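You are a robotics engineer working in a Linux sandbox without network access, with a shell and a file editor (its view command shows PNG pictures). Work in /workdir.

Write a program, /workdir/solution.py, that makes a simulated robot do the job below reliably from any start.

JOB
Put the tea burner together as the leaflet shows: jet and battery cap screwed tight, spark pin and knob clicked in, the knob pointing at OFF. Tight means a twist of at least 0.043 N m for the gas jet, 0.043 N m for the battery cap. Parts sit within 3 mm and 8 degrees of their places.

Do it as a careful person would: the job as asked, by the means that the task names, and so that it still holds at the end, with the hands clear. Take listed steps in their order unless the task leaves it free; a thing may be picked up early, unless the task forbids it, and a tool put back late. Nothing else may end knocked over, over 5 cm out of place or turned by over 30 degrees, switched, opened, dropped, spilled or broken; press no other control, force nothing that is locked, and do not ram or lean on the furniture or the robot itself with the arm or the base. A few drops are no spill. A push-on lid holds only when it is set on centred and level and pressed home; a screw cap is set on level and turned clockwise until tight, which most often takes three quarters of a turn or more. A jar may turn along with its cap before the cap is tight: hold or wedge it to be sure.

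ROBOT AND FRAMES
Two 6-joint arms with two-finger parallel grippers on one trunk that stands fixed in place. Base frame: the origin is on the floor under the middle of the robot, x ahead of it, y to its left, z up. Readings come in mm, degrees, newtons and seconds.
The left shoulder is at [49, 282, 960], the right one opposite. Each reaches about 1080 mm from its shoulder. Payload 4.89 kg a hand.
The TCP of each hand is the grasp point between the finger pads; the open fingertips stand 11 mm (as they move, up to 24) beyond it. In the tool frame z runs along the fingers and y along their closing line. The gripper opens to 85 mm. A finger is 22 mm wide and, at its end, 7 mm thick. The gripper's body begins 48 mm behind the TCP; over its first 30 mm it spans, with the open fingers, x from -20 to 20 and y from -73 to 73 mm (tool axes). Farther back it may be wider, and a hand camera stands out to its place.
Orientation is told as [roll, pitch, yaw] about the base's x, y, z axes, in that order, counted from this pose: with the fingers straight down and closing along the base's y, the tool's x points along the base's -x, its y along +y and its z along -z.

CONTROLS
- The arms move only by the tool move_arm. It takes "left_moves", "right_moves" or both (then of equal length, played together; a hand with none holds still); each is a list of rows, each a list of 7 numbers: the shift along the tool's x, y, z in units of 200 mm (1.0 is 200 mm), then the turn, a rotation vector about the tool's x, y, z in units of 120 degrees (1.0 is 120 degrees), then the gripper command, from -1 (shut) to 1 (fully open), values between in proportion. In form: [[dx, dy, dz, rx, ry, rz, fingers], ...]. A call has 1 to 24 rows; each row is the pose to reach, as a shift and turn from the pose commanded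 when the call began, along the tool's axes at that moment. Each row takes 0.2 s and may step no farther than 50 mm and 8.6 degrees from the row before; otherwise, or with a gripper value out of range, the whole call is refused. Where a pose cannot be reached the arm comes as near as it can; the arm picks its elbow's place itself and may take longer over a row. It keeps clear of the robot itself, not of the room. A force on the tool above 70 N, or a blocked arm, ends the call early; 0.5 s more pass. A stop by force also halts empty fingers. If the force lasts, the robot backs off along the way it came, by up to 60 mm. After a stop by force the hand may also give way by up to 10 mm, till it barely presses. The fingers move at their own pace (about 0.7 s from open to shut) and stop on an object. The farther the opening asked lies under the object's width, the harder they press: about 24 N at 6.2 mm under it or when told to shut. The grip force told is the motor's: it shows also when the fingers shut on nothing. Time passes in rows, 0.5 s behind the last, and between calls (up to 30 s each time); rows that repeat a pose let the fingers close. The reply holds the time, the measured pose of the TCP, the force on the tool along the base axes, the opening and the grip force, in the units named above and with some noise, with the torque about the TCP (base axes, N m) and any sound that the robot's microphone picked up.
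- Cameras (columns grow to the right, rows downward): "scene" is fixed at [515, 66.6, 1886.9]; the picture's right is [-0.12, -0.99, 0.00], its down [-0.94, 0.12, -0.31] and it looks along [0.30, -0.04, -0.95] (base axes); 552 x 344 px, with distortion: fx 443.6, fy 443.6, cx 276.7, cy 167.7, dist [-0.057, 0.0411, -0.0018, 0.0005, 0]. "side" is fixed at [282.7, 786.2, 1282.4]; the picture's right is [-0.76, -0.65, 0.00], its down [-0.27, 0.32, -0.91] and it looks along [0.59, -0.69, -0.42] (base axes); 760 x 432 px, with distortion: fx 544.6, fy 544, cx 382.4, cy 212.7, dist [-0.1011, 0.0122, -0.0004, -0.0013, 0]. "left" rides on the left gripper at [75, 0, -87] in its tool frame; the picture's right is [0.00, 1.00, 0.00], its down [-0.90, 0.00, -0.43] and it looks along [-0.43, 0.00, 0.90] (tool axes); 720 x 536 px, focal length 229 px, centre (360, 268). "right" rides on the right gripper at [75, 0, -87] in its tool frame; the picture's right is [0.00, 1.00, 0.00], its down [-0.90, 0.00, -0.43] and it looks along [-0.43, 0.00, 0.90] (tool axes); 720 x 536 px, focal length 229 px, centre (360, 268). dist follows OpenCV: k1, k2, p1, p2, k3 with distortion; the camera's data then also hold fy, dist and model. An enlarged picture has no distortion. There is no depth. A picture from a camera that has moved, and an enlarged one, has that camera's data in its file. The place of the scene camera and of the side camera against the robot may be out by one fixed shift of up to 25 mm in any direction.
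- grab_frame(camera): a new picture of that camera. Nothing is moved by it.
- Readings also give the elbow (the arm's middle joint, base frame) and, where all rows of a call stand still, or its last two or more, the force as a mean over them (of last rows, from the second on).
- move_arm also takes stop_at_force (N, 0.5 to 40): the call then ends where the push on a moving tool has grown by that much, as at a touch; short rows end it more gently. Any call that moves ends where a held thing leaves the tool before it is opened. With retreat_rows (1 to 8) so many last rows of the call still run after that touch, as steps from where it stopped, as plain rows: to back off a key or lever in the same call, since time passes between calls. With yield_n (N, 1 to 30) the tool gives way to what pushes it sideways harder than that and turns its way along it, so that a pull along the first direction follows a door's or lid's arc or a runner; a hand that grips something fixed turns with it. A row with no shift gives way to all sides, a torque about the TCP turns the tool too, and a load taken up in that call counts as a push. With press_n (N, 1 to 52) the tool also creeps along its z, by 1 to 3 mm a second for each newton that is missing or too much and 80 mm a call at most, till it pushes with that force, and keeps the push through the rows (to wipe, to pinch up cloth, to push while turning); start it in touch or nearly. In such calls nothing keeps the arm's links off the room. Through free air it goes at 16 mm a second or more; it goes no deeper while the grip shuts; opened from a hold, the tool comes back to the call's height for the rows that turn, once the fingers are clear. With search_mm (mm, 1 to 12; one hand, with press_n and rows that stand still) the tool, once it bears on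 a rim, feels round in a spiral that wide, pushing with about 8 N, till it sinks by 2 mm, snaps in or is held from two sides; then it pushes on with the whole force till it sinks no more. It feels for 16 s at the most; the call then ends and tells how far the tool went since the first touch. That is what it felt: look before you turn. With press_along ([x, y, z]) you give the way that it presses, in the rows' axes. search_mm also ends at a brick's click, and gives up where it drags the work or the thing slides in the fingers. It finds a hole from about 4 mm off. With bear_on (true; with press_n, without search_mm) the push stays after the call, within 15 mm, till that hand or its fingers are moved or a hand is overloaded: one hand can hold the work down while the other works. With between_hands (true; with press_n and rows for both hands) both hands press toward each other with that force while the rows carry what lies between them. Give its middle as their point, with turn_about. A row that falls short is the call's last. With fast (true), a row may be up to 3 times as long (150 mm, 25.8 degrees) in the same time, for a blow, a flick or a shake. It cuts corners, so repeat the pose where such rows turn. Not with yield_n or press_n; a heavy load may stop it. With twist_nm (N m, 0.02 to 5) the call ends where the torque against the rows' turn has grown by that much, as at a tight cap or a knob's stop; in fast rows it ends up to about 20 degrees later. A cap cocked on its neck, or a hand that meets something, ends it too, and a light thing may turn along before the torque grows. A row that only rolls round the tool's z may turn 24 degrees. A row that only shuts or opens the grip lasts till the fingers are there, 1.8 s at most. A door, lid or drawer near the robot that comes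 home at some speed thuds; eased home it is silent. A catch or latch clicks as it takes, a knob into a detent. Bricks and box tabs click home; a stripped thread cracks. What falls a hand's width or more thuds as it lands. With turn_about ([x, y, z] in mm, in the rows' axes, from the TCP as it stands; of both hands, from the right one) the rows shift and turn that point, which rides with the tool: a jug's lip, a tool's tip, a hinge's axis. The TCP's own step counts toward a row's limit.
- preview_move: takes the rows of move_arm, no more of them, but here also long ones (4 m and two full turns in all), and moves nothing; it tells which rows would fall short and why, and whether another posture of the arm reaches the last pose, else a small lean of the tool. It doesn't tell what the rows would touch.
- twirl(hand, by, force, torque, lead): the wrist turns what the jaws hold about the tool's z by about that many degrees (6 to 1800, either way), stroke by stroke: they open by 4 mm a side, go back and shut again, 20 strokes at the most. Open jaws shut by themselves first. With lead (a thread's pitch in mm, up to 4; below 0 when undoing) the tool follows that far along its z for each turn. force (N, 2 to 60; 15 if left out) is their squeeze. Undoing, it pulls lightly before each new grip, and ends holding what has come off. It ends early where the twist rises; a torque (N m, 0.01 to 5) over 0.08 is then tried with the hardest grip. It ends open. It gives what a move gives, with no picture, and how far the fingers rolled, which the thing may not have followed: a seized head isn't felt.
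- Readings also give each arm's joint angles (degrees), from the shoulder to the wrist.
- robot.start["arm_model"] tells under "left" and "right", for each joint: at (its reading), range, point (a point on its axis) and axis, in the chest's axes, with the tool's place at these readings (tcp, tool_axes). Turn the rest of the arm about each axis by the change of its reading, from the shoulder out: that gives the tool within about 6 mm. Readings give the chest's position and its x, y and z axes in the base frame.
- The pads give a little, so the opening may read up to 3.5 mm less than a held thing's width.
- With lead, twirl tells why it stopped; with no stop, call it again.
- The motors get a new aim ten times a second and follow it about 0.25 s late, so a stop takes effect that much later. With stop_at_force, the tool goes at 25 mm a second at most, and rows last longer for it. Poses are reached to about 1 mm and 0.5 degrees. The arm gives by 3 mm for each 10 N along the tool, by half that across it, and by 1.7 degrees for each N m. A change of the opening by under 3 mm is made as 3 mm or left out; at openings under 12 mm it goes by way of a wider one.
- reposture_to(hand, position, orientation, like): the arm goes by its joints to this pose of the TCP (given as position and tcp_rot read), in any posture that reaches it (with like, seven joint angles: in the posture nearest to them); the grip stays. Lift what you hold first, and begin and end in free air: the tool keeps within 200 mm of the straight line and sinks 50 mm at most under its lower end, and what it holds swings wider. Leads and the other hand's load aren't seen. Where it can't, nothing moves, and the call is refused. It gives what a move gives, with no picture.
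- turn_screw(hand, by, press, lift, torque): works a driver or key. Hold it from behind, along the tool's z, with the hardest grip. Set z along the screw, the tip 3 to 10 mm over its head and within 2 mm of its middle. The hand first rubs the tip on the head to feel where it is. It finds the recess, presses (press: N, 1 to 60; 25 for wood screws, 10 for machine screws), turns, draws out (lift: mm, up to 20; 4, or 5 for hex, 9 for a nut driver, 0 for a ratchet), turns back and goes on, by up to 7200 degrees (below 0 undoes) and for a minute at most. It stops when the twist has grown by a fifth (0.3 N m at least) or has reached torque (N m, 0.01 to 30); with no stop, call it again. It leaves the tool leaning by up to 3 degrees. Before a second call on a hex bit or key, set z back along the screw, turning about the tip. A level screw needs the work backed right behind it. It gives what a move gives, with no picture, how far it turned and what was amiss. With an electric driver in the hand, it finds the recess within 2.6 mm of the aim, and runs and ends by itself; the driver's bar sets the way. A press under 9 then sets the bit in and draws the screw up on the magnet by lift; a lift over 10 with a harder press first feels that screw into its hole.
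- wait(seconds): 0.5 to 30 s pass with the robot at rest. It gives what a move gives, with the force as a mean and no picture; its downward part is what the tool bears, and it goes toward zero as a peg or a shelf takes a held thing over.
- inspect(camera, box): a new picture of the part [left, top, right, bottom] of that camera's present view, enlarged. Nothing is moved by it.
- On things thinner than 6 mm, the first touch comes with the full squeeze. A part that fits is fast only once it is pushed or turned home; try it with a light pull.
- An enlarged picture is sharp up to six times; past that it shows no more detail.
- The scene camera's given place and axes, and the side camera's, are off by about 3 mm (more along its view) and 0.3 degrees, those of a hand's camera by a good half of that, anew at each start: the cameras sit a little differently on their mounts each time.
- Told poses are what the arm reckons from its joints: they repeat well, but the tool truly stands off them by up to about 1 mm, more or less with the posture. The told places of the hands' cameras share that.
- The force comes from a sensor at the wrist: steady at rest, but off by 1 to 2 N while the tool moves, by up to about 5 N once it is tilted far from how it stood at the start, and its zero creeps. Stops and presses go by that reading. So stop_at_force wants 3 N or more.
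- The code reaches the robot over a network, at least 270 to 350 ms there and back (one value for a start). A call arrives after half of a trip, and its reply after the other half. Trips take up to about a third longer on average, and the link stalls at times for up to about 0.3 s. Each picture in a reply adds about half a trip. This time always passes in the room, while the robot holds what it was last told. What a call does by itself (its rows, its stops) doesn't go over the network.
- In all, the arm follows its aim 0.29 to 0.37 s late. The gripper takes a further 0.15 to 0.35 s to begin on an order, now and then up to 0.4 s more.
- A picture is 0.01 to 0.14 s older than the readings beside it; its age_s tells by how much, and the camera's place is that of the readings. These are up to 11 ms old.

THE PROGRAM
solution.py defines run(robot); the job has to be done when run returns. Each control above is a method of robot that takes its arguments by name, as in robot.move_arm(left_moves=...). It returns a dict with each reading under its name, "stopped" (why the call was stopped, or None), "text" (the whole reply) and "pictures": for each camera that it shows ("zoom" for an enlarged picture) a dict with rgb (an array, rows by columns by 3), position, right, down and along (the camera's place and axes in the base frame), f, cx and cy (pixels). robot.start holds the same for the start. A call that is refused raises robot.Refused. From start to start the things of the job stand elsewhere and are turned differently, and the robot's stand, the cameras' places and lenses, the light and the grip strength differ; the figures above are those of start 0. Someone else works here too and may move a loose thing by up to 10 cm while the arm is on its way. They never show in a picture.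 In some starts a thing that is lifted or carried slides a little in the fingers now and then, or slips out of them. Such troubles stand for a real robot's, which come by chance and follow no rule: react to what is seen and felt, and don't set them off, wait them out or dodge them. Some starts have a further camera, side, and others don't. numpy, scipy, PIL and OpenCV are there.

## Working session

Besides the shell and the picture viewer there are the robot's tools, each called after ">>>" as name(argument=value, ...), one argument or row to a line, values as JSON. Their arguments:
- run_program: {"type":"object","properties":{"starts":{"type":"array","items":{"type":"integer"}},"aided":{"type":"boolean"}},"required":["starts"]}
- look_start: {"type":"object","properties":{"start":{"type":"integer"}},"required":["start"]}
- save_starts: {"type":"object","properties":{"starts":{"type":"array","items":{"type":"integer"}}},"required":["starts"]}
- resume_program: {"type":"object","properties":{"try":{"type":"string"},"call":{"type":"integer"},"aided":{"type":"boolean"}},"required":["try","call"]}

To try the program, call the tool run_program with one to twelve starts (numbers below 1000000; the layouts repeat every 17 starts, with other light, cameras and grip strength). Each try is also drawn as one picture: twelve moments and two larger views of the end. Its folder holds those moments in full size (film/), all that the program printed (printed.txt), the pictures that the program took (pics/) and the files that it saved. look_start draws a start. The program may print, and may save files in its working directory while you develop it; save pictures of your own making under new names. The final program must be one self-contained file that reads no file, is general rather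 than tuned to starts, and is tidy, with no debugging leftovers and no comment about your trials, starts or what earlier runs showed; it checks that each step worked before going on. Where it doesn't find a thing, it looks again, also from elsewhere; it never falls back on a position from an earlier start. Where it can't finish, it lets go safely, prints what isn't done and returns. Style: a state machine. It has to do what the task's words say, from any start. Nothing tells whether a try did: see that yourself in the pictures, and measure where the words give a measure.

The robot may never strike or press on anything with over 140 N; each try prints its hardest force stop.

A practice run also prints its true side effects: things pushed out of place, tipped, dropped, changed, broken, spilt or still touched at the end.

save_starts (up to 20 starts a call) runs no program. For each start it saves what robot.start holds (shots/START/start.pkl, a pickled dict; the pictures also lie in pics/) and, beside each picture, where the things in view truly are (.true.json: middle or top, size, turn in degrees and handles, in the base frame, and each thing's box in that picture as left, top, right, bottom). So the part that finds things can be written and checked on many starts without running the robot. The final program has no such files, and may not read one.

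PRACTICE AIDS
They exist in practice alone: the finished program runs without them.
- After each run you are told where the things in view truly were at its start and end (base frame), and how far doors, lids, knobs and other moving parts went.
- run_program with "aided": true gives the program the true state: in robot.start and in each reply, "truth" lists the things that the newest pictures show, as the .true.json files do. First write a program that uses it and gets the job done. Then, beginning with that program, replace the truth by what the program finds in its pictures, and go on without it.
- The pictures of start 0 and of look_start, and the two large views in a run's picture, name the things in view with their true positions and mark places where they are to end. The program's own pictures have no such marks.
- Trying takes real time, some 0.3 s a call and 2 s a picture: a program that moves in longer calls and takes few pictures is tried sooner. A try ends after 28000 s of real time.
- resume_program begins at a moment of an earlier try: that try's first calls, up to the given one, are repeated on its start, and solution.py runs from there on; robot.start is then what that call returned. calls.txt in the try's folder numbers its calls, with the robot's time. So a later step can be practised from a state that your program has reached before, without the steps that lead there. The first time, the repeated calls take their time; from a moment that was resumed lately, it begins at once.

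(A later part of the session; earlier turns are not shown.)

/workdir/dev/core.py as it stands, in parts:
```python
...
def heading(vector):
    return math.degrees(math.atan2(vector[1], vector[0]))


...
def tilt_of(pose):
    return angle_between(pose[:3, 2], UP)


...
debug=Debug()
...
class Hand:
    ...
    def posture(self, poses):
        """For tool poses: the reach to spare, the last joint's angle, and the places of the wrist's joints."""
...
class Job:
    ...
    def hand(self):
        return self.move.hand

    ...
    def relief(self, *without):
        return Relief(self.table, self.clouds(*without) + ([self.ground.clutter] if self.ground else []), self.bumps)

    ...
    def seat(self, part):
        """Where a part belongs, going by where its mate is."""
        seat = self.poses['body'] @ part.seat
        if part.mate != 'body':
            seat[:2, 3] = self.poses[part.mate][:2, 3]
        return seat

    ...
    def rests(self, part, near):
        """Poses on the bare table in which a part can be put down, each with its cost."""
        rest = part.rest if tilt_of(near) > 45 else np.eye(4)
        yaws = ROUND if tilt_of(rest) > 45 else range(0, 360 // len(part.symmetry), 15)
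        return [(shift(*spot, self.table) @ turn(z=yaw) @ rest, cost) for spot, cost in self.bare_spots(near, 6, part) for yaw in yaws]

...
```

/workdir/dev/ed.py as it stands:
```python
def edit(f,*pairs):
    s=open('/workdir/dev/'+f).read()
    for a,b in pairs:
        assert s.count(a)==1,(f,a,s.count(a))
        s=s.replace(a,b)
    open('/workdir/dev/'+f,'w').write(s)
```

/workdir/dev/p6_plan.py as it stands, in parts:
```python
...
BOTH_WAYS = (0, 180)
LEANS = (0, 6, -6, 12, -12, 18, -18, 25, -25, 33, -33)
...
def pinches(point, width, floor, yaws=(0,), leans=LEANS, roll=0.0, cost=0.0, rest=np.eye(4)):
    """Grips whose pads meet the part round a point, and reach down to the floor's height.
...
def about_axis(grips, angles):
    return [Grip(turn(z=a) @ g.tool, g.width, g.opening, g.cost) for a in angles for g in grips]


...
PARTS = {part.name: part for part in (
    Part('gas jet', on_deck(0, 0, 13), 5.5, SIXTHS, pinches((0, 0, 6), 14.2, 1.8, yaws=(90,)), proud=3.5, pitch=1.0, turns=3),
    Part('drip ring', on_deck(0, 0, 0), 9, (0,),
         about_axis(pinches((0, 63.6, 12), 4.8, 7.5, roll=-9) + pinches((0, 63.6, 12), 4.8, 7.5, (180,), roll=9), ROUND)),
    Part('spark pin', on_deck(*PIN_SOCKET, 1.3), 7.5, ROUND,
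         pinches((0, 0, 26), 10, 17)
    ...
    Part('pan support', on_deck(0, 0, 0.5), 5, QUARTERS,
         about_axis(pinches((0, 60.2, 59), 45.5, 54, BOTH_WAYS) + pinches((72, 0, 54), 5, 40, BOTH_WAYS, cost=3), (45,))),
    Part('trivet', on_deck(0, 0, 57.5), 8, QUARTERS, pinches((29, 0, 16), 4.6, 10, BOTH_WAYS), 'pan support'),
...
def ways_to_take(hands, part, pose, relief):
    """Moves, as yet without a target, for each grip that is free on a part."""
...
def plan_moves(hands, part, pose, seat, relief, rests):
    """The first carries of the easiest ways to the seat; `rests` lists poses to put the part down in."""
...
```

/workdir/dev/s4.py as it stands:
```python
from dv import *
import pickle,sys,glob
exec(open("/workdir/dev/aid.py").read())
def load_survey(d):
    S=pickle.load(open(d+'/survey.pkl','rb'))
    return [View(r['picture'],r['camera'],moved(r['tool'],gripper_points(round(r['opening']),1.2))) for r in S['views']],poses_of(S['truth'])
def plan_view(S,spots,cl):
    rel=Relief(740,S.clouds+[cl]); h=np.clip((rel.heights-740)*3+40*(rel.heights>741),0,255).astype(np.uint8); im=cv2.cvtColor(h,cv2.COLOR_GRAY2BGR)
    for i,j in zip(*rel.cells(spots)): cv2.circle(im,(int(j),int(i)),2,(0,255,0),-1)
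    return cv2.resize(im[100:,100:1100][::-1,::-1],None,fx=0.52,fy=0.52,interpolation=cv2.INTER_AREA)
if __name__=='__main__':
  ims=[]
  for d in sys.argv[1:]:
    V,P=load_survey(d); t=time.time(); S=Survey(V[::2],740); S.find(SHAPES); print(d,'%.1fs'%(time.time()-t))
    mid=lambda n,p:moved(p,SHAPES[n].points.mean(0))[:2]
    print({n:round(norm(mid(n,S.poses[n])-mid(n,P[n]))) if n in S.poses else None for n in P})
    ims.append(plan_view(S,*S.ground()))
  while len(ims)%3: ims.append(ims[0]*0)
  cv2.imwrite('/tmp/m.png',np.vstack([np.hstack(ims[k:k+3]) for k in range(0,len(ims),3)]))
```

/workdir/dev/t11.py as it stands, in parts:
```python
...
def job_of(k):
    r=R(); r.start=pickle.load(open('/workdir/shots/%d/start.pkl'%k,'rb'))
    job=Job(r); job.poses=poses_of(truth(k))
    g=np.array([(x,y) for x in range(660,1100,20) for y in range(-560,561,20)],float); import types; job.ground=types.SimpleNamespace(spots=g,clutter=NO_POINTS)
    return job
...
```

```bash
cd /workdir/dev; cat p5_arm.py; cat u3.py; cat t11.py; cat t12.py; cat final.sh mk.sh build.sh
```

```text
# ---------------------------------------------------------------- the gripper and the arm

WIDE_OPEN = 85.0
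SHUT = 0.0
PAD = 11.0
CRUISE = 80.0


def tip_reach(opening):
    """How far the fingertips stand beyond the TCP."""
    return math.sqrt(57.5 ** 2 - (opening / 2 - 5.65) ** 2) - 32.8


def lattice(x0, x1, y0, y1, z0, z1, step):
    """Points on the faces of a box."""
    spans = [np.linspace(a, b, math.ceil(abs(b - a) / step) + 1) for a, b in ((x0, x1), (y0, y1), (z0, z1))]
    points = np.stack(np.meshgrid(*spans), -1).reshape(-1, 3)
    return points[np.any((points == [x0, y0, z0]) | (points == [x1, y1, z1]), axis=1)]


@functools.lru_cache(64)
def gripper_points(opening, step):
    """The gripper in the tool frame; the farther from the tips, the coarser."""
    inner, tip = opening / 2, tip_reach(opening)
    finger = np.vstack([
        lattice(-PAD, PAD, inner, inner + 7, tip - 37, tip, step),
        lattice(-7.5, 7.5, inner + 7, inner + 13.5, tip - 25, tip - 7, step * 1.5),
        lattice(-7.5, 7.5, inner + 7, inner + 16, tip - 40, tip - 25, step * 1.5),
        lattice(-19, 19, inner, inner + 19, tip - 55, tip - 36, step * 2),
        lattice(-19, 19, inner / 2, inner + 30, tip - 70, tip - 48, step * 2),
        *[lattice(-15, 15, y - 5, y + 5, z - 5, z + 5, step * 2)
          for y, z in spaced((inner + 25.6, tip - 51), (57 + inner / 8, -63 - 0.55 * inner), 6) if z > -56]])
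    return np.vstack([finger, finger * [1, -1, 1], lattice(-20, 20, -70, 70, -95, -48, step * 3)])


HOUSING = np.vstack([
    *[circle(40, z, 20) for z in range(-95, -300, -30)],
    lattice(-55, -37, -18, 18, -120, -80, 18), lattice(58, 98, -17, 17, -120, -81, 12)])


def pad_edges(opening):
    """The edges of the finger pads that the hand's own camera sees."""
    inner, tip = opening / 2, tip_reach(opening) - 0.5
    lines = [((PAD, inner + y, tip - 35), (PAD, inner + y, tip - 5)) for y in (1.7, 6.8)] + [
        ((PAD, inner + 1.7, tip - 37), (PAD, inner + 6.8, tip - 37)),
        ((10, inner, tip - 1.3), (10, inner + 6.8, tip - 1.3)),
        ((-7, inner, tip), (7, inner, tip)),
        ((-PAD, inner, tip - 35), (-PAD, inner, tip - 5))]
    edges = np.vstack([edge_line(*np.multiply(line, [1, side, 1]), -UP, -UP) for line in lines for side in (-1, 1)])
    return Shape().add(edges[:, 0], GREY, edges)


def rows_between(a, b, length=45.0, angle=8.0):
    """How many rows it takes from pose a to pose b."""
    return max(norm(b[:3, 3] - a[:3, 3]) / length, norm(turn_of(inv(a) @ b)) / angle)


def between(a, b, share):
    pose = a @ turn(*turn_of(inv(a) @ b) * share)
    pose[:3, 3] = a[:3, 3] + share * (b[:3, 3] - a[:3, 3])
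    return pose


def paced(path, length=45.0, angle=8.0):
    """Evenly spaced rows along a path of poses, without its first."""
    marks = np.cumsum([0.0] + [rows_between(a, b, length, angle) + 1e-9 for a, b in zip(path, path[1:])])
    at = np.interp(np.linspace(0, marks[-1], math.ceil(marks[-1]) + 1)[1:], marks, range(len(path)))
    first = np.minimum(at.astype(int), len(path) - 2)
    return [between(path[k], path[k + 1], t - k) for k, t in zip(first, at)]


def raised(pose, height):
    return shift(z=height) @ pose


class Readings:
    """The robot, with the newest of each of its readings."""

    def __init__(self, robot):
        self.robot = robot
        self.latest = dict(robot.start)
        self.heard = ''

    def call(self, control, **arguments):
        reply = getattr(self.robot, control)(**arguments)
        self.latest.update(reply)
        self.heard += str(reply.get('heard', ''))
        debug.called(control, arguments, reply) #DBG
        return reply


class Hand:
    """One arm with its gripper and its camera."""

    ARM, WRIST, TOOL, SIDESTEP = 817.0, 100.0, 242.0, 134.0

    def __init__(self, readings, name):
        self.readings, self.name = readings, name
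        self.base = np.add(readings.latest['chest position'], readings.latest['arm_model'][name]['point'][0])
        self.side = math.copysign(1.0, self.base[1])
        self.asked = WIDE_OPEN
        picture = readings.latest['pictures'][name]
        camera = shift(*picture['position'])
        camera[:3, :3] = np.transpose([picture['right'], picture['down'], picture['along']])
        self.mount = inv(self.pose) @ camera
        self.lens = View(picture, camera)
        self.calibrate(self.lens.toward(self.pose))

    def calibrate(self, view):
        """Finds where the camera truly sits from how it sees the finger pads."""
        seen, score = fit_shape([view], pad_edges(self.opening), self.pose, motions_of(self.pose, x=5, y=5, z=6), search=3)
        if score > 0.45:
            self.mount = inv(seen) @ self.pose @ self.mount
        debug.say('calibrated', self.name, self.mount[:3, 3], score) #DBG

    def reading(self, key):
        return self.readings.latest[f'{self.name}_{key}']

    @property
    def pose(self):
        roll, pitch, yaw = self.reading('tcp_rot')
        return shift(*self.reading('position')) @ turn(z=yaw) @ turn(y=pitch) @ turn(x=roll) @ FINGERS_DOWN

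    @property
    def opening(self):
        return float(self.reading('grip_width'))

    @property
    def force(self):
        return np.array(self.reading('wrist_force'), float)

    def bearing(self, points):
        """The heading of the arm's plane, in radians, with the wrist at these points."""
        x, y = np.moveaxis(points[..., :2] - self.base[:2], -1, 0)
        return np.arctan2(y, x) + self.side * np.arcsin(self.SIDESTEP / np.maximum(np.hypot(x, y), 200))

    def posture(self, poses):
        """For tool poses: the reach to spare, the last joint's angle, and the places of the wrist's joints."""
        x, z = poses[..., :3, 0], poses[..., :3, 2]
        third = poses[..., :3, 3] - self.TOOL * z
        bearing = self.bearing(third)
        across = np.stack([-np.sin(bearing), np.cos(bearing), 0 * bearing], -1)
        link = unit(np.cross(z, across))
        second = third - self.WRIST * link
        first = second + self.side * self.SIDESTEP * across
        roll = np.degrees(np.arctan2((np.cross(x, link) * z).sum(-1), -(link * x).sum(-1)))
        return self.ARM - np.linalg.norm(first - self.base, axis=-1), roll, np.stack([first, second, third], -2)

    def within_reach(self, pose, spare=6.0):
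        """The pose, drawn toward the shoulder as far as need be."""
        short = max(spare - self.posture(pose)[0], 0.0)
        return shift(*unit((self.base - pose[:3, 3]) * [1, 1, 0]) * short * 1.1) @ pose

    def blend(self, start, goal):
        """Poses from start to goal that turn the way the last joint allows."""
        leans, yaws = [], []
        for pose in (start, goal):
            lean = swing(-UP, pose[:3, 2])
            _, roll, wrist = self.posture(pose)
            nearest = math.degrees(self.bearing(wrist[2])) - roll
            leans.append(turn_of(lean))
            yaws.append(nearest + wrap(heading(-(inv(lean) @ pose)[:3, 0]) - nearest))
        count = 2 + math.ceil(max(rows_between(start, goal, 15, 5), abs(yaws[1] - yaws[0]) / 8))
        return [shift(*place) @ turn(*lean) @ turn(z=yaw) @ FINGERS_DOWN for place, lean, yaw in zip(
            np.linspace(start[:3, 3], goal[:3, 3], count), np.linspace(*leans, count), np.linspace(*yaws, count))]

    def rows(self, poses):
        """The arguments of a move through these poses."""
        fingers, rows = float(np.clip(2 * self.asked / WIDE_OPEN - 1, -1, 1)), []
        for step in inv(self.pose) @ np.array(poses):
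            rows.append([*map(float, step[:3, 3] / 200), *map(float, turn_of(step) / 120), fingers])
        return {f'{self.name}_moves': rows}

    def can_follow(self, poses):
        """Whether the arm could run through these poses without falling short."""
        try:
            return 'fall short' not in self.readings.call('preview_move', **self.rows(some(poses, 24)))['text']
        except self.readings.robot.Refused:
            return True

    def play(self, poses, opening=None, **options):
        """Runs the tool through the poses, a row for each. Returns whether it was stopped or fell short."""
        self.asked = self.asked if opening is None else opening
        pace = (140, 24) if options.get('fast') else (49, 8.5)
        while len(poses):
            poses = paced([self.pose, poses[0]], *pace) + list(poses[1:])
            count = next((k for k, pose in enumerate(poses[:24]) if norm(turn_of(inv(self.pose) @ pose)) > 165), 24)
            now, poses = poses[:count], poses[count:]
            try:
                stopped = self.readings.call('move_arm', **self.rows(now), **options)['stopped']
            except self.readings.robot.Refused:
                debug.say('REFUSED') #DBG
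                return True
            if stopped or rows_between(self.pose, now[-1], 10, 6) > 1:
                return True
        return False

    def go(self, *goals, opening=None, **options):
        return self.play(paced([self.pose, *goals]), opening, **options)

    def set_fingers(self, opening):
        self.play([self.pose], opening)

    def rise(self, height):
        return self.go(self.within_reach(raised(self.pose, height), 2))

    def push(self, rise, force):
        """Moves slowly up or down till the load has grown by the force. Returns whether it did."""
        return self.play(paced([self.pose, raised(self.pose, rise)], max(1.5, abs(rise) / 23)), stop_at_force=force)

    def feel_round(self):
        """Bears lightly straight down, feeling for the way in."""
        self.play([self.pose] * 3, press_n=8, search_mm=4, press_along=[float(k) for k in -self.pose[2, :3]])

    def route(self, start, goal, relief, load=NO_POINTS, fast=False):
        """Rows that rise, cross over everything in the way, and come straight down on the goal."""
        bulk = np.vstack([gripper_points(round(self.opening), 4), gripper_points(round(self.asked), 4), HOUSING, load])
        path = self.blend(start, goal)
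        for _ in range(2):
            path = [path[0], *map(self.within_reach, path[1:-1]), path[-1]]
            poses = np.array(path)
            from_ends = np.min([np.linalg.norm((poses - end)[:, :2, 3], axis=1) for end in (start, goal)], 0)
            heights = poses[:, 2, 3]
            clearance = heights + (poses[:, 2, :3] @ bulk.T).min(1) - relief.table
            lifts = np.maximum(relief.overlap(poses, bulk, ROOMY) + 14, np.minimum(2 * from_ends, CRUISE) - clearance).clip(0)
            path = [raised(pose, lift) for pose, lift in zip(path, arch(heights + lifts) - heights)]
        pace = (70, 15) if fast else (45, 8)
        rise, descent = ([*paced(ends, *pace)] if rows_between(*ends) > 0.02 else []
                         for ends in ([start, path[0]], [path[-1], goal]))
        across = paced(path, *pace)
        return rise + rise[-1:] + across + across[-1:] + descent + descent[-1:]

    def travel(self, goal, relief, load=NO_POINTS, opening=None):
        """Goes to a pose over everything in the way. Returns whether it was stopped."""
        fast = len(load) == 0
        self.asked = self.asked if opening is None else opening
        return self.play(self.route(self.pose, goal, relief, load, fast), **({'fast': True} if fast else {}))

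    def look(self, points=None, margin=8.0):
        """A picture from this hand, enlarged round the points."""
        camera = self.pose @ self.mount
        frame = np.array([self.lens.width, self.lens.height], float)
        middle, size = frame / 2, frame
        if points is not None:
            local = moved(inv(camera), points)
            depth = np.maximum(local[:, 2:], 20)
            low, high = (np.clip(extreme(frame / 2 + self.lens.focal * (local[:, :2] + sign * margin) / depth, 0), 0, frame)
                         for extreme, sign in ((np.min, -1), (np.max, 1)))
            size = frame * max(((high - low) / frame).max(), 1 / 6)
            middle = np.clip((low + high) / 2, size / 2, frame - size / 2)
        corners = [int(round(edge)) for edge in (*middle - size / 2, *middle + size / 2)]
        picture = self.readings.call('inspect', camera=self.name, box=corners)['pictures']['zoom']
        view = View(picture, camera, moved(self.pose, gripper_points(round(self.opening), 1.2)))
        debug.looked(self, view) #DBG
        return view


def arch(heights):
    """The lowest curve over the heights that never sags."""
    heights = np.array(heights, float)
    for a in range(len(heights)):
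        for b in range(a + 2, len(heights)):
            heights[a:b + 1] = np.maximum(heights[a:b + 1], np.linspace(heights[a], heights[b], b - a + 1))
    return heights


from t11 import *
debug.say=lambda *a:None
for k in range(17):
    job=job_of(k)
    while job.todo[0]!='gas knob':
        n=job.todo.pop(0); job.poses[n]=job.seat(PARTS[n]); job.done.append(n)
    part=PARTS['gas knob']; pose=job.poses[part.name]
    M=plan_moves(job.hands,part,pose,job.seat(part),job.relief(part.name),job.rests(part,pose)); m=M[0]
    dd=lambda p:'%d/%d/%d'%(180-tilt_of(p),*m.hand.posture(p)[:2])
    print(k,round(m.cost,1),m.hand.name[0],'F' if m.final else 'via',m.grip.width,round(heading(m.grip.tool[:3,1])),dd(m.source@m.grip.tool),dd(m.target@m.grip.tool),end=' | ')
import os; os.environ['SAY']='1'
from s4 import *
sys.path.insert(0,'/workdir'); from summ import truth
class R: pass
def job_of(k):
    r=R(); r.start=pickle.load(open('/workdir/shots/%d/start.pkl'%k,'rb'))
    job=Job(r); job.poses=poses_of(truth(k))
    g=np.array([(x,y) for x in range(660,1100,20) for y in range(-560,561,20)],float); import types; job.ground=types.SimpleNamespace(spots=g,clutter=NO_POINTS)
    return job
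if __name__=='__main__':
    debug.say=lambda *a:None
    job=job_of(int(sys.argv[1]))
    for n in ('gas jet','drip ring'):
        job.poses[n]=job.seat(); job.done.append(job.todo.pop(0))
    part=job.part; rel=job.relief(part.name)
    for hand in job.hands:
        for g in part.grips:
            a=best_turn(hand,g,job.poses[part.name],part.symmetry,rel); b=best_seat(hand,g,part,job.seat(),rel)
            print(hand.name,g.width,g.opening,debug.fmt(g.tool),'%.1f %.1f'%(a[0],b[0]))
from t11 import *
debug.say=lambda *a:None
FLIP={4,5,6,11,14}
def offline(k,flip):
    job=job_of(k); job.park=lambda *a:None
    for h in job.hands: h.can_follow=lambda p:True
    t=truth(k)['spark pin']
    if t['tilt']>45: job.poses['spark pin']=shift(*t['centre'][:2],740)@turn(z=t['yaw']+(flip if k%17 in FLIP else 0))@PIN_LYING
    return job
if __name__=='__main__':
  for k in map(int,sys.argv[1:]):
   for flip in (90,-90) if k in FLIP else (0,):
    job=offline(k,flip); print('layout',k,flip)
    while job.todo:
        n=job.todo[0]
        for _ in range(5):
            t=time.time(); job.setbacks=[]; s=job.choose()
            if s==job.make_room: s=s()
            m=job.move if s==job.approach else None
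            dd=lambda p:'%2d/%3d/%4d'%(180-tilt_of(p),*m.hand.posture(p)[:2])
            if not m or not m.final or n in('spark pin',) or max(180-tilt_of(p@m.grip.tool) for p in (m.source,m.target))>26:
              print('  %-12s'%n,*(m.part.name[:5],round(m.cost),m.hand.name[0],'F' if m.final else 'via',m.grip.width,m.grip.opening,dd(m.source@m.grip.tool),dd(m.target@m.grip.tool)) if m else ['NONE'],'%.0fs'%(time.time()-t))
            if not m: job.poses[n]=job.seat(PARTS[n]); break
            job.poses[m.part.name]=m.target; job.block_shift+=(m.target-m.source)[:3,3]*(m.part is BLOCK)
            if m.final: break
        job.done.append(job.todo.pop(0))
        if len(job.done)==3 and flip<0: break
# final.sh: the clean program
cd /workdir/dev; python - <<'P'
import glob,re
parts=[''.join(l for l in open(f) if '#DBG' not in l).strip('\n') for f in sorted(glob.glob('p[1-9]_*.py'))]
open('final.py','w').write('\n\n\n'.join(parts)+'\n')
P
python -m py_compile final.py && cp final.py ../solution.py
# mk.sh [experiment.py] [checkpoint.pkl]
cd /workdir/dev; sh build.sh; cat core.py > ../solution.py
if [ -n "$2" ]; then python -c "
import base64,zlib;print('import base64,zlib\nCK=pickle.loads(zlib.decompress(base64.b64decode(%r)))'%base64.b64encode(open('$2','rb').read()))" >> ../solution.py; fi
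if [ -n "$1" ]; then cat $1 >> ../solution.py; fi
python -m py_compile ../solution.py
cd /workdir/dev; cat p1*.py dbg.py p[2-9]*.py > core.py
```

```bash
cd /workdir/dev; sh build.sh; cat > u5.py <<'E'
from t11 import *
debug.say=lambda *a:None
part=PARTS['pan support']; allg=list(part.grips)
for k in range(17):
    job=job_of(k)
    while job.todo[0]!='pan support':
        n=job.todo.pop(0); job.poses[n]=job.seat(PARTS[n]); job.done.append(n)
    pose=job.poses[part.name]; out=[]
    for gs in (allg,[g for g in allg if g.width>10]):
        part.grips=gs
        M=plan_moves(job.hands,part,pose,job.seat(part),job.relief(part.name),job.rests(part,pose))
        if not M: out.append('NONE'); continue
        m=M[0]
        dd=lambda p:'%d/%d/%d'%(180-tilt_of(p),*m.hand.posture(p)[:2])
        out.append(' '.join(map(str,(round(m.cost,1),m.hand.name[0],'F' if m.final else 'via',m.grip.width,dd(m.source@m.grip.tool),dd(m.target@m.grip.tool)))))
    print(k,pose[:2,3].round(),job.poses['body'][:2,3].round(),' | '.join(out))
E
time python u5.py
```

```text
0 [1040.  400.] [910.  50.] 1.6 l F 45.5 12/22/50 12/56/27 | 1.6 l F 45.5 12/22/50 12/56/27
1 [904. 171.] [ 862. -162.] 3.7 l F 45.5 25/54/-46 25/35/16 | 3.7 l F 45.5 25/54/-46 25/35/16
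2 [902. 448.] [860.  50.] 0.1 l F 45.5 0/34/-40 0/46/25 | 0.1 l F 45.5 0/34/-40 0/46/25
3 [998. 361.] [914.  58.] 0.4 l F 45.5 0/31/-46 0/37/-57 | 0.4 l F 45.5 0/31/-46 0/37/-57
4 [960. 335.] [898. -75.] 1.9 l F 45.5 18/72/-11 18/30/21 | 1.9 l F 45.5 18/72/-11 18/30/21
5 [1102.  149.] [ 910. -100.] 8.5 l F 5 33/27/-16 33/119/23 | NONE
6 [915. 335.] [ 876. -106.] 1.8 l F 45.5 18/161/39 18/33/22 | 1.8 l F 45.5 18/161/39 18/33/22
7 [1012.  349.] [904.  -7.] 0.9 l F 45.5 12/47/46 12/35/24 | 0.9 l F 45.5 12/47/46 12/35/24
8 [1074.  327.] [877. -50.] 3.8 l F 45.5 25/22/48 25/83/16 | 3.8 l F 45.5 25/22/48 25/83/16
9 [924. 433.] [884. -18.] 0.4 l F 45.5 6/88/8 6/43/-58 | 0.4 l F 45.5 6/88/8 6/43/-58
10 [885. 232.] [ 863. -126.] 2.1 l F 45.5 18/158/12 18/30/19 | 2.1 l F 45.5 18/158/12 18/30/19
11 [863. 255.] [867. -98.] 1.7 l F 45.5 18/201/38 18/38/14 | 1.7 l F 45.5 18/201/38 18/38/14
12 [976. 346.] [879. -71.] 1.4 l F 45.5 12/49/17 12/30/-64 | 1.4 l F 45.5 12/49/17 12/30/-64
13 [874. 352.] [880. -21.] 0.4 l F 45.5 0/138/-22 0/34/-60 | 0.4 l F 45.5 0/138/-22 0/34/-60
14 [927. 235.] [ 881. -174.] 4.6 l F 5 12/148/38 12/24/17 | 5.7 l F 45.5 25/155/31 25/10/12
15 [953. 329.] [896. -88.] 2.5 l F 45.5 18/83/-7 18/22/17 | 2.5 l F 45.5 18/83/-7 18/22/17
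16 [1058.  340.] [897. -43.] 2.8 l F 45.5 18/16/33 18/43/17 | 2.8 l F 45.5 18/16/33 18/43/17
real	0m11.019s
user	0m16.153s
sys	0m0.338s
```

```bash
cd /workdir/dev; cat > u5.py <<'E'
from t11 import *
debug.say=lambda *a:None
part=PARTS['pan support']
A=about_axis(pinches((0, 60.2, 59), 45.5, 54, BOTH_WAYS,LEANS+(40,-40,47,-47)),(45,))
B=about_axis(pinches((0, 78, 12.5), 7, 7, BOTH_WAYS,cost=3),(-20,0,20))
for k in (5,14,8,1,22,39,56):
    try: job=job_of(k)
    except Exception as e: print(k,e); continue
    while job.todo[0]!='pan support':
        n=job.todo.pop(0); job.poses[n]=job.seat(PARTS[n]); job.done.append(n)
    pose=job.poses[part.name]; out=[]
    for gs in (A,A+B):
        part.grips=gs
        M=plan_moves(job.hands,part,pose,job.seat(part),job.relief(part.name),job.rests(part,pose))
        if not M: out.append('NONE %d'%len(list(ways_to_take(job.hands,part,pose,job.relief(part.name))))); continue
        m=M[0]
        dd=lambda p:'%d/%d/%d'%(180-tilt_of(p),*m.hand.posture(p)[:2])
        out.append(' '.join(map(str,(round(m.cost,1),m.hand.name[0],'F' if m.final else 'via',m.grip.width,dd(m.source@m.grip.tool),dd(m.target@m.grip.tool),m.target[:2,3].round()))))
    print(k,pose[:2,3].round(),round(heading(pose[:3,0])),job.poses['body'][:2,3].round(),' | '.join(out))
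E
time python u5.py; ls /workdir/shots /workdir; python lg.py 029_start65 -q | grep -n -i "pan support" | head -20
```

```text
5 [1102.  149.] -127 [ 910. -100.] 12.0 l F 45.5 47/12/-10 47/64/21 [ 910. -100.] | 12.0 l F 45.5 47/12/-10 47/64/21 [ 910. -100.]
14 [927. 235.] -82 [ 881. -174.] 5.7 l F 45.5 25/155/31 25/10/12 [ 881. -174.] | 5.7 l F 45.5 25/155/31 25/10/12 [ 881. -174.]
8 [1074.  327.] 179 [877. -50.] 3.8 l F 45.5 25/22/48 25/83/16 [877. -50.] | 3.8 l F 45.5 25/22/48 25/83/16 [877. -50.]
1 [904. 171.] 169 [ 862. -162.] 3.7 l F 45.5 25/54/-46 25/35/16 [ 862. -162.] | 3.7 l F 45.5 25/54/-46 25/35/16 [ 862. -162.]
22 [1102.  149.] -127 [ 910. -100.] 12.0 l F 45.5 47/12/-10 47/64/21 [ 910. -100.] | 12.0 l F 45.5 47/12/-10 47/64/21 [ 910. -100.]
39 [Errno 2] No such file or directory: '/workdir/shots/39/start.pkl'
56 [Errno 2] No such file or directory: '/workdir/shots/56/start.pkl'
/workdir:
__pycache__
dev
pics
runs
shots
solution.py
start0
summ.py

/workdir/shots:
0
1
10
11
12
13
14
15
16
17
18
19
2
20
21
22
23
24
25
26
27
28
29
3
30
31
32
33
34
4
45
47
5
6
7
8
9
27:180 PLAN pan support 4.60 left final w 5 21 pick [865.9 280.0 806.2 y 143.4 t 168.0] spare 150 roll 37 place [826.7 -122.0 876.7 y 136.6 t 168.0] spare 24 roll 16
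28:185 SETBACK pan support it slipped out of the fingers -> let_go
29:197 PLAN pan support 5.50 right final w 45.50 61.50 pick [810.1 36.0 824.0 y -125.5 t 154.1] spare 33 roll -27 place [834.9 -134.3 888.8 y -133.4 t 162.0] spare 152 roll -37
30:209 CHECK pan support [882.3 -172.4 809.7 y 1.7 t 0.7] 0.56 moved [1.1 0.7 -0.7] turn [0.6 -0.2 0.2]
real	0m4.367s
user	0m6.040s
sys	0m0.068s
```

```bash
cd /workdir/dev; python - <<'E'
from ed import edit
edit('p6_plan.py',("""         about_axis(pinches((0, 60.2, 59), 45.5, 54, BOTH_WAYS) + pinches((72, 0, 54), 5, 40, BOTH_WAYS, cost=3), (45,))),""",
"""         about_axis(pinches((0, 60.2, 59), 45.5, 54, BOTH_WAYS, LEANS + (40, -40, 47, -47))
                    + pinches((72, 0, 54), 5, 40, BOTH_WAYS, cost=15), (45,))),"""))
E
sh mk.sh; cat p7_survey.py p8_hunt.py
```

```text
# ---------------------------------------------------------------- finding things on the table

def ramp(value, none, full):
    return np.clip((value - none) / (full - none), 0, 1)


def table_colour(view, table):
    """The colour of the table in a picture from high over it."""
    pixels = view.project(lattice(620, 1100, -500, 500, table, table, 10))[0]
    columns, rows = pixels[view.inside(pixels)].astype(int).T
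    return np.median(view.rgb[rows, columns], 0).astype(np.float32)


def paint_maps(view, colour):
    """For each paint, how much each pixel looks like it; colours are judged against the table's."""
    light, green, blue = np.moveaxis(np.log((cv2.GaussianBlur(view.rgb.astype(np.float32), (0, 0), 0.6) + 8) / (colour + 8)), 2, 0)
    red = light - green
    yellow = green - blue - 0.2 * red
    return {
        TABLE: ramp(np.abs(red), 0.26, 0.14) * ramp(np.abs(yellow), 0.16, 0.08) * ramp(light, -1.2, -0.8),
        BLACK: ramp(light, -0.45, -0.8) * ramp(np.abs(yellow), 0.3, 0.2),
        GREY: ramp(red, -0.15, -0.3) * ramp(np.abs(yellow), 0.25, 0.12) * ramp(light, -1.1, -0.7),
        YELLOW: ramp(yellow, 0.1, 0.22),
        RED: ramp(red, 0.18, 0.35) * ramp(yellow, 0.2, 0.05),
        BLUE: ramp(yellow, -0.12, -0.3) * ramp(red, 0.2, 0.0)}


class Chart:
    """A picture of the table laid out on the floor plan, without what has been accounted for."""

    CELL, CORNER, SIZE, BORDER = 2.0, np.array([540.0, -720.0]), (350, 700), 110

    def __init__(self, view, table):
        self.view, self.table = view, table
        self.colour = table_colour(view, table)
        self.paints = paint_maps(view, self.colour)
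        self.open = np.ones((view.height, view.width), np.float32)
        self.layers = {}
        self.cover(view.fingers, 9)

    def cover(self, cloud, margin=2):
        """Takes a thing's picture out of the search."""
        pixels, depth = self.view.project(cloud)
        columns, rows = np.rint(pixels[self.view.inside(pixels) & (depth > 1)]).astype(int).T
        mask = np.ones_like(self.open)
        mask[rows, columns] = 0
        self.open = self.open * cv2.erode(mask, np.ones((2 * margin - 1,) * 2, np.uint8))
        self.layers = {}

    def layer(self, paint, height):
        """The paint (or, for None, what is in sight at all) along the rays through a level plane."""
        if (paint, height) not in self.layers:
            corners = np.array([[0, 0], [0, 1], [1, 0], [1, 1]], np.float32) * 50 + 150
            places = np.column_stack([self.CORNER + (corners - self.BORDER) * self.CELL, np.full(4, self.table + height)])
            local = (places - self.view.eye) @ self.view.axes.T
            pixels = self.view.centre + self.view.focal * local[:, :2] / local[:, 2:]
            warp = cv2.getPerspectiveTransform(corners[:, ::-1].copy(), pixels.astype(np.float32))
            picture = self.open if paint is None else self.paints[paint] * self.open
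            size = [int(n) for n in np.add(self.SIZE, 2 * self.BORDER)[::-1]]
            self.layers[paint, height] = cv2.warpPerspective(picture, warp, size, flags=cv2.INTER_LINEAR | cv2.WARP_INVERSE_MAP)
        return self.layers[paint, height]

    def window(self, layer, offset=(0, 0)):
        i, j = np.rint(np.divide(offset, self.CELL)).astype(int) + self.BORDER
        return layer[i:i + self.SIZE[0], j:j + self.SIZE[1]]

    def match(self, stencil, yaw):
        """For each cell, how well the stencil's paint lies there with bare table on all sides."""
        inner, paint, sides, top = stencil
        score = sum(self.window(self.layer(paint, 3 * round(z / 3)), (x, y)) for x, y, z in moved(turn(z=yaw), inner))
        bare, seen = (np.maximum(self.layer(kind, 0), self.layer(kind, top)) for kind in (TABLE, None))
        for side in sides:
            offsets = moved(turn(z=yaw), side)[:, :2]
            score *= (1 + sum(self.window(bare, at) for at in offsets)) / (1 + sum(self.window(seen, at) for at in offsets))
        return score / len(inner)

    def likeness(self, shape, pose, past):
        """How far the picture bears out a shape's paints, less for one that is mostly hidden; and how well it shows."""
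        points = moved(pose, shape.points)
        facing, seen = (self.view.toward(pose, clouds).shows(points, points) for clouds in ((), past))
        columns, rows = np.rint(self.view.project(points[seen])[0]).astype(int).T
        borne = sum(self.paints[paint][rows, columns][shape.paint[seen] == paint].sum() for paint in set(shape.paint))
        whole = max(facing.sum(), 0.3 * len(points))
        return borne / (0.7 * seen.sum() + 0.3 * whole), (seen.sum() / whole) ** 2


def stencil_of(shape):
    """Points inside a resting shape, the paint that it shows from above, points round it, and its height."""
    cell, margin = Chart.CELL, 6
    corner = shape.points[:, :2].min(0) - margin * cell
    cells = tuple(np.rint((shape.points[:, :2] - corner) / cell).astype(int).T)
    size = np.max(cells, 1) + margin + 1
    low, high, top = np.full(size, np.inf), np.full(size, -np.inf), np.full(size, -np.inf)
    np.maximum.at(top, cells, shape.points[:, 2])
    main = np.bincount(shape.paint[shape.points[:, 2] > top[cells] - 0.5]).argmax()
    np.minimum.at(low, cells, np.where(shape.paint == main, shape.points[:, 2], 1e3))
    np.maximum.at(high, cells, np.where(shape.paint == main, shape.points[:, 2], -1e3))
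    solid = np.isfinite(low).astype(np.uint8)
    depth, gap = (cv2.distanceTransform(mask, cv2.DIST_L2, 3) for mask in (solid, 1 - solid))
    inner, outer = np.argwhere((depth > 1.2) & (high >= low)), np.argwhere((gap > 1.2) & (gap < 3.2))
    inner, outer = (np.random.default_rng(0).permutation(found)[:count] for found, count in ((inner, 70), (outer, 56)))
    heights = 0.25 * low[tuple(inner.T)] + 0.75 * high[tuple(inner.T)]
    outer = outer[np.argsort((np.arctan2(*((outer - size / 2) / size).T) + np.pi / 4) % (2 * np.pi))]
    sides = np.array_split(np.pad(corner + outer * cell, ((0, 0), (0, 1))), 4)
    return np.column_stack([corner + inner * cell, heights]), main, sides, round(high.max())


def breadth(shape):
    return float(np.ptp(shape.points[:, :2], axis=0).max())


def is_round(points):
    """Whether these points look about as wide from every side."""
    widths = np.ptp(points[::5] @ circle(1, 0, 0.3).T, axis=0)
    return widths.max() < 1.2 * widths.min()


def settle(view, name, pose, reach, past, trust_turn=False):
    """Fits a resting thing to a picture, trying each turn of it that looks much alike from above."""
    shape, views = SHAPES[name], [view.toward(pose, past)]
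    symmetry = PARTS[name].symmetry if name in PARTS else (0,)
    standing, sliding = abs(pose[2, 2]) > 0.7, motions_of(x=reach, y=reach)
    if standing and symmetry == ROUND:
        return fit_shape(views, shape, pose, sliding, 2)
    if trust_turn:
        trials = [pose]
    elif standing and is_round(shape.points):
        trials = [pose @ turn(z=a) for a in range(0, 360 // len(symmetry), 20)]
    else:
        trials = [turned_about(pose, moved(pose, shape.points.mean(0)), turn(z=a)) for a in BOTH_WAYS]
    motions = np.vstack([sliding, motions_of(pose if standing else np.eye(4), c=4 if trust_turn else 12)])
    return max((fit_shape(views, shape, trial, motions, 3) for trial in trials), key=lambda fit: fit[1])


class Survey:
    """What pictures from high over the table show on it."""

    def __init__(self, views, table, earlier):
        self.charts = [Chart(view, table) for view in views]
        self.table, self.earlier = table, earlier
        self.poses, self.clouds = {}, []

    def accept(self, name, pose):
        self.poses[name] = pose
        self.clouds.append(moved(pose, SHAPES[name].points))
        for chart in self.charts:
            chart.cover(self.clouds[-1])

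    def guesses(self, shape, rest):
        """The places where the colours best suit a shape that rests in this way."""
        resting = shape.at(rest)
        stencil, yaws = stencil_of(resting), [0] if is_round(resting.points) and shape is not BODY else range(0, 180, 10)
        scores = np.array([[chart.match(stencil, yaw) for chart in self.charts] for yaw in yaws])
        scores = scores.max(1) + 0.3 * scores.min(1)
        enough, apart = max(0.15, 0.55 * scores.max()), int(breadth(resting) / 2 / Chart.CELL) + 5
        for _ in range(3):
            k, i, j = np.unravel_index(scores.argmax(), scores.shape)
            if scores[k, i, j] > enough:
                place = Chart.CORNER + Chart.CELL * np.array([i, j])
                yield float(scores[k, i, j]), shift(*place, self.table) @ turn(z=yaws[k]) @ rest
            scores[:, max(i - apart, 0):i + apart, max(j - apart, 0):j + apart] = 0

    def likeliest(self, name):
        """A thing's likeliest pose, after its score by colours and edges."""
        shape, found = SHAPES[name], [(0.0, None)]
        guesses = list(self.guesses(shape, PARTS[name].rest if name in PARTS else np.eye(4)))
        if name == 'spark pin' and 'block' in self.poses:
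            guesses.append((0.8, self.poses['block'] @ PIN_IN_BLOCK))
        if name in self.earlier:
            guesses.append((0.8, self.earlier[name]))
        for match, pose in guesses:
            chart = max(self.charts, key=lambda chart: chart.likeness(shape, pose, self.clouds)[0])
            pose, edges = settle(chart.view, name, pose, 5 + breadth(shape) / 30, self.clouds)
            likeness, sight = np.transpose([chart.likeness(shape, pose, self.clouds) for chart in self.charts])
            found.append((match * edges * (likeness @ sight) / (sight.sum() + 1e-6), pose))
        debug.say('   ', name, sorted([round(float(f[0]), 2) for f in found[1:]])[::-1]) #DBG
        return max(found, key=lambda entry: entry[0])

    def find(self, names):
        """Accounts for the things, the large and the plain to see first."""
        names = sorted(names, key=lambda name: -breadth(SHAPES[name]))
        for enough in (0.3, 0.17, 0.07):
            for name in names:
                if name not in self.poses:
                    score, pose = self.likeliest(name)
                    if score > enough:
                        self.accept(name, pose)


class Ground:
    """The table top as a survey shows it: spots well inside it, and what is neither table nor a thing of the job."""

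    TALL = 320.0

    def __init__(self, survey):
        self.table = survey.table
        bare, seen = (np.max([chart.window(chart.layer(paint, 0)) for chart in survey.charts], 0) > 0.5 for paint in (TABLE, None))
        brush = np.ones((9, 9), np.uint8)
        patches = cv2.morphologyEx(np.uint8(bare), cv2.MORPH_OPEN, np.ones((21, 21), np.uint8))
        top = np.zeros_like(patches)
        if patches.any():
            cv2.fillConvexPoly(top, cv2.convexHull(cv2.findNonZero(patches)), 1)
        inland = cv2.distanceTransform(np.pad(top, 1), cv2.DIST_L2, 5)[1:-1, 1:-1] * Chart.CELL
        unknown = cv2.morphologyEx(np.uint8(seen & ~bare), cv2.MORPH_OPEN, brush)
        self.foreign = np.pad(cv2.dilate(unknown | 1 - top, brush), 1, constant_values=1)
        self.spots = Chart.CORNER + 10 * Chart.CELL * np.argwhere((inland > 70)[::10, ::10])
        clutter = Chart.CORNER + Chart.CELL * np.argwhere(unknown & (inland > 12))
        self.clutter = np.column_stack([clutter, np.full(len(clutter), self.table + self.TALL)])

    def foreign_in(self, view):
        """The pixels of a picture that look at something foreign."""
        pixels = np.stack(np.meshgrid(np.arange(view.width), np.arange(view.height)), -1)
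        rays = np.pad((pixels - view.centre) / view.focal, ((0, 0), (0, 0), (0, 1)), constant_values=1) @ view.axes
        places = view.eye[:2] + rays[..., :2] * (self.table - view.eye[2]) / np.minimum(rays[..., 2:], -1e-3)
        cells = np.clip((places - Chart.CORNER) / Chart.CELL + 1.5, 0, np.add(Chart.SIZE, 1)).astype(int)
        return self.foreign[cells[..., 0], cells[..., 1]] > 0
# ---------------------------------------------------------------- finding a part that may lie any way

class Clues:
    """The paints and edges in a picture that the known things do not account for."""

    BINS = 8

    def __init__(self, view, colour, ground, known, near):
        clouds = [moved(pose, SHAPES[name].points) for name, pose in known.items()]
        self.view = view = view.toward(shift(*near), clouds)
        self.scale = float(view.focal / view.project(near)[1])
        paints = paint_maps(view, colour)
        self.paints = np.array([paints[paint] for paint in sorted(paints)])
        foreign = ground.foreign_in(view) & (self.marked(np.vstack(clouds), 3) == 0)
        for paint, layer in enumerate(self.paints):
            alike = np.vstack([cloud[SHAPES[name].paint == paint] for cloud, name in zip(clouds, known)])
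            layer *= ~foreign * (1 - 0.7 * self.marked(alike, 1.5))
        grain = max(self.scale / 2, 1)
        sharp, soft = (np.array([cv2.Sobel(cv2.GaussianBlur(view.tone, (0, 0), blur), cv2.CV_32F, *order) for order in ((1, 0), (0, 1))])
                       for blur in (grain - 0.7, 3 * grain))
        slopes = (sharp - soft) * grain * (np.hypot(*sharp) > np.hypot(*soft))
        dx, dy = np.take_along_axis(slopes, np.hypot(*slopes).argmax(2)[None, ..., None], 3)[..., 0]
        edges = cv2.Canny((dx * 1000).astype(np.int16), (dy * 1000).astype(np.int16), 170, 340, L2gradient=True) > 0
        outlines = [view.visible_edges(SHAPES[name], pose)[:, 0] for name, pose in known.items()]
        edges &= foreign + self.marked(np.vstack(outlines), 1.5) + self.marked(view.fingers, 0.5) == 0
        across = np.degrees(np.arctan2(dy, dx))
        self.gaps = [cv2.distanceTransform(np.uint8(~edges | (np.abs(wrap(across - a, 180)) > 24)), cv2.DIST_L2, 3).clip(0, 999) / self.scale
                     for a in np.arange(self.BINS) * 180 / self.BINS + 90]
        self.nearness = None

    def marked(self, points, margin):
        """The pixels within the margin round these points."""
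        pixels, depth = self.view.project(points)
        columns, rows = np.rint(pixels[self.view.inside(pixels) & (depth > 1)]).astype(int).T
        mask = np.zeros((self.view.height, self.view.width), np.uint8)
        mask[rows, columns] = 1
        return cv2.dilate(mask, np.ones((2 * math.ceil(margin * self.scale) + 1,) * 2, np.uint8))

    def soften(self, tolerance):
        """Sets how near an edge must lie; edges count for less where they are dense."""
        near = [np.exp(-0.5 * (gap / tolerance) ** 2) for gap in self.gaps]
        width = int(12 * tolerance * self.scale)
        self.nearness = np.array([layer - cv2.blur(layer, (width, width)) for layer in near])

    def sample(self, points):
        """The rows and columns of points, and whether each is in sight."""
        view = self.view
        pixels, depth = view.project(points)
        seen = view.inside(pixels)
        columns, rows = np.moveaxis((pixels + 0.5).astype(int) * seen[..., None], -1, 0)
        return rows, columns, seen & (depth < view.screen[(rows / view.cell).astype(int), (columns / view.cell).astype(int)] + 8)

    def weigh(self, poses, points, paint, edges):
        """For each pose, the sums of the paint that is found, the paint in sight, and the same for edges."""
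        rows, columns, seen = self.sample(riding(poses, points))
        painted = (self.paints[paint, rows, columns] * seen).sum(1), seen.sum(1) / len(points)
        eyes = riding(inv(poses), self.view.eye[None]).astype(np.float32)[:, 0]
        first, second = (eyes @ edges[:, k].T > (edges[:, 0] * edges[:, k]).sum(1) for k in (2, 3))
        weight = (first ^ second) + (first & second) * np.float32(0.5) * ((edges[:, 2] * edges[:, 3]).sum(1) < 0.8)
        places = riding(poses, edges[:, 0])
        dx, dy = np.moveaxis(self.view.project(riding(poses, edges[:, 0] + edges[:, 1]))[0] - self.view.project(places)[0], -1, 0)
        rows, columns, seen = self.sample(places)
        near = self.nearness[np.rint(np.arctan2(dy, dx) * self.BINS / np.pi).astype(int) % self.BINS, rows, columns]
        share = seen * weight / (weight.sum(1, keepdims=True) + 1e-6)
        return np.array([painted[0] / len(points), painted[1], (near * share).sum(1), share.sum(1)])


def faceted(shape):
    """A shape's edges, with its round walls broken into facets."""
    edges = [shape.edges]
    for frame, (r0, z0), (r1, z1) in shape.walls:
        normals = [moved(turn(z=a), [z1 - z0, 0, r0 - r1]) for a in (-15, 15)]
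        line = edge_line([r0, 0, z0], [r1, 0, z1], *normals)
        edges += [moved_edges(frame @ turn(z=a), line) for a in range(0, 360, 30)]
    return np.vstack(edges)


def hunt(clues, shape, relief, zones, dead_ends=()):
    """The likeliest poses of a shape: many are tried, and the best are shaken into place.

    A zone is a place, how far round it to try, and how many poses to try there.
    """
    dice = np.random.default_rng(len(dead_ends))
    chosen = dice.choice(len(shape.points), 60)
    points, paint = shape.points[chosen] - shape.middle, shape.paint[chosen]
    edges = moved_edges(shift(*-shape.middle), dice.permutation(faceted(shape))[:160])
    radius = np.linalg.norm(points, axis=1).mean()

    def scores(poses):
        painted, seen, edged, outlined = sum(clue.weigh(poses, points, paint, edges) for clue in clues)
        fresh = np.prod([np.linalg.norm(poses[:, :2, 3] - place[:2], axis=1) > 30 for place in dead_ends], 0)
        return (0.25 + painted / (seen + 0.3)) * (0.1 + edged / (outlined + 0.3)) * fresh

    def best(poses, count, apart):
        poses = poses[np.argsort(-np.concatenate([scores(chunk) for chunk in np.array_split(poses, len(poses) // 3000 + 1)]))]
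        kinds = np.rint(np.column_stack([poses[:, :3, 3], 1.5 * radius * poses[:, :3, 2]]) / apart)
        return poses[np.sort(np.unique(kinds, axis=0, return_index=True)[1])[:count]]

    places = np.vstack([dice.normal(place[:2], spread, (tries, 2)) for place, spread, tries in zones])
    angles = dice.uniform(0, [360, 180, 360], (len(places), 3))
    angles[::2, 1] = dice.normal(0, 18, len(angles[::2]))
    poses = np.tile(np.eye(4), (len(places), 1, 1))
    poses[:, :2, 3], poses[:, :3, :3] = places, Rotation.from_euler('zyz', angles, degrees=True).as_matrix()
    poses[:, 2, 3] = relief.overlap(poses, edges[:, 0], 0)
    for tolerance, kept in ((5, 1000), (3.5, 400), (2.5, 200), (1.8, 100), (1.2, 50), (0.8, 30)):
        for clue in clues:
            clue.soften(max(tolerance * min(radius / 20, 1), 1 / clue.scale))
        for _ in range(3):
            poses = best(poses, kept, 2 * tolerance + 2)
            shaken = np.repeat(poses, 4000 // kept, 0)
            sizes = tolerance * dice.uniform(0.1, 1.2, (len(shaken), 1))
            turns = Rotation.from_rotvec(dice.normal(0, 1 / radius, (len(shaken), 3)) * sizes)
            shaken[:, :3, :3] = turns.as_matrix() @ shaken[:, :3, :3]
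            shaken[:, :3, 3] += dice.normal(0, 1, (len(shaken), 3)) * sizes
            shaken[:, 2, 3] += relief.gap(shaken, edges[:, 0])
            poses = np.vstack([poses, shaken])
    return list(best(poses, 5, radius) @ shift(*-shape.middle))


def levelled(part, pose, relief):
    """A pose made exact where it is close to one in which the part rests on a flat top."""
    shape = part.shape
    for rest in (np.eye(4), part.rest):
        level = turn(z=heading(pose[:3, 2])) @ rest
        if math.radians(angle_between(pose[:3, 2], level[:3, 2])) * breadth(shape.at(rest)) < 5:
            pose = turned_about(pose, moved(pose, shape.middle), swing(pose[:3, 2], level[:3, 2]))
    rise = relief.overlap(pose, shape.points, 0)
    return raised(pose, rise) if abs(rise) < 5 else pose


def make_out(clues, part, relief, lead):
    """How a part lies near a first guess, and how well pictures from close by bear that out."""
    shape, views, found = part.shape, [clue.view for clue in clues], []

    def weigh(pose):
        pose, score = fit_shape(views, shape, pose, motions_of(x=2, y=2, z=2, a=5, b=5, c=5), 3)
        length = sum(len(view.visible_edges(shape, pose)) for view in views)
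        upright = tilt_of(pose) < 45
        if tilt_of(pose) < 90 or not part.reversible:
            found.append(((score - 0.3) * length * (1.15 if upright else 1.0), score, pose))

    for pose in (lead, *hunt(clues, shape, relief, [(moved(lead, shape.middle), 6 + breadth(shape) / 10, 25000)])):
        weigh(pose)
        weigh(pose @ turned_about(np.eye(4), shape.middle, turn(x=180)))
    _, score, pose = max(found, key=lambda entry: entry[0], default=(0.0, 0.0, lead))
    return levelled(part, pose, relief), score
```

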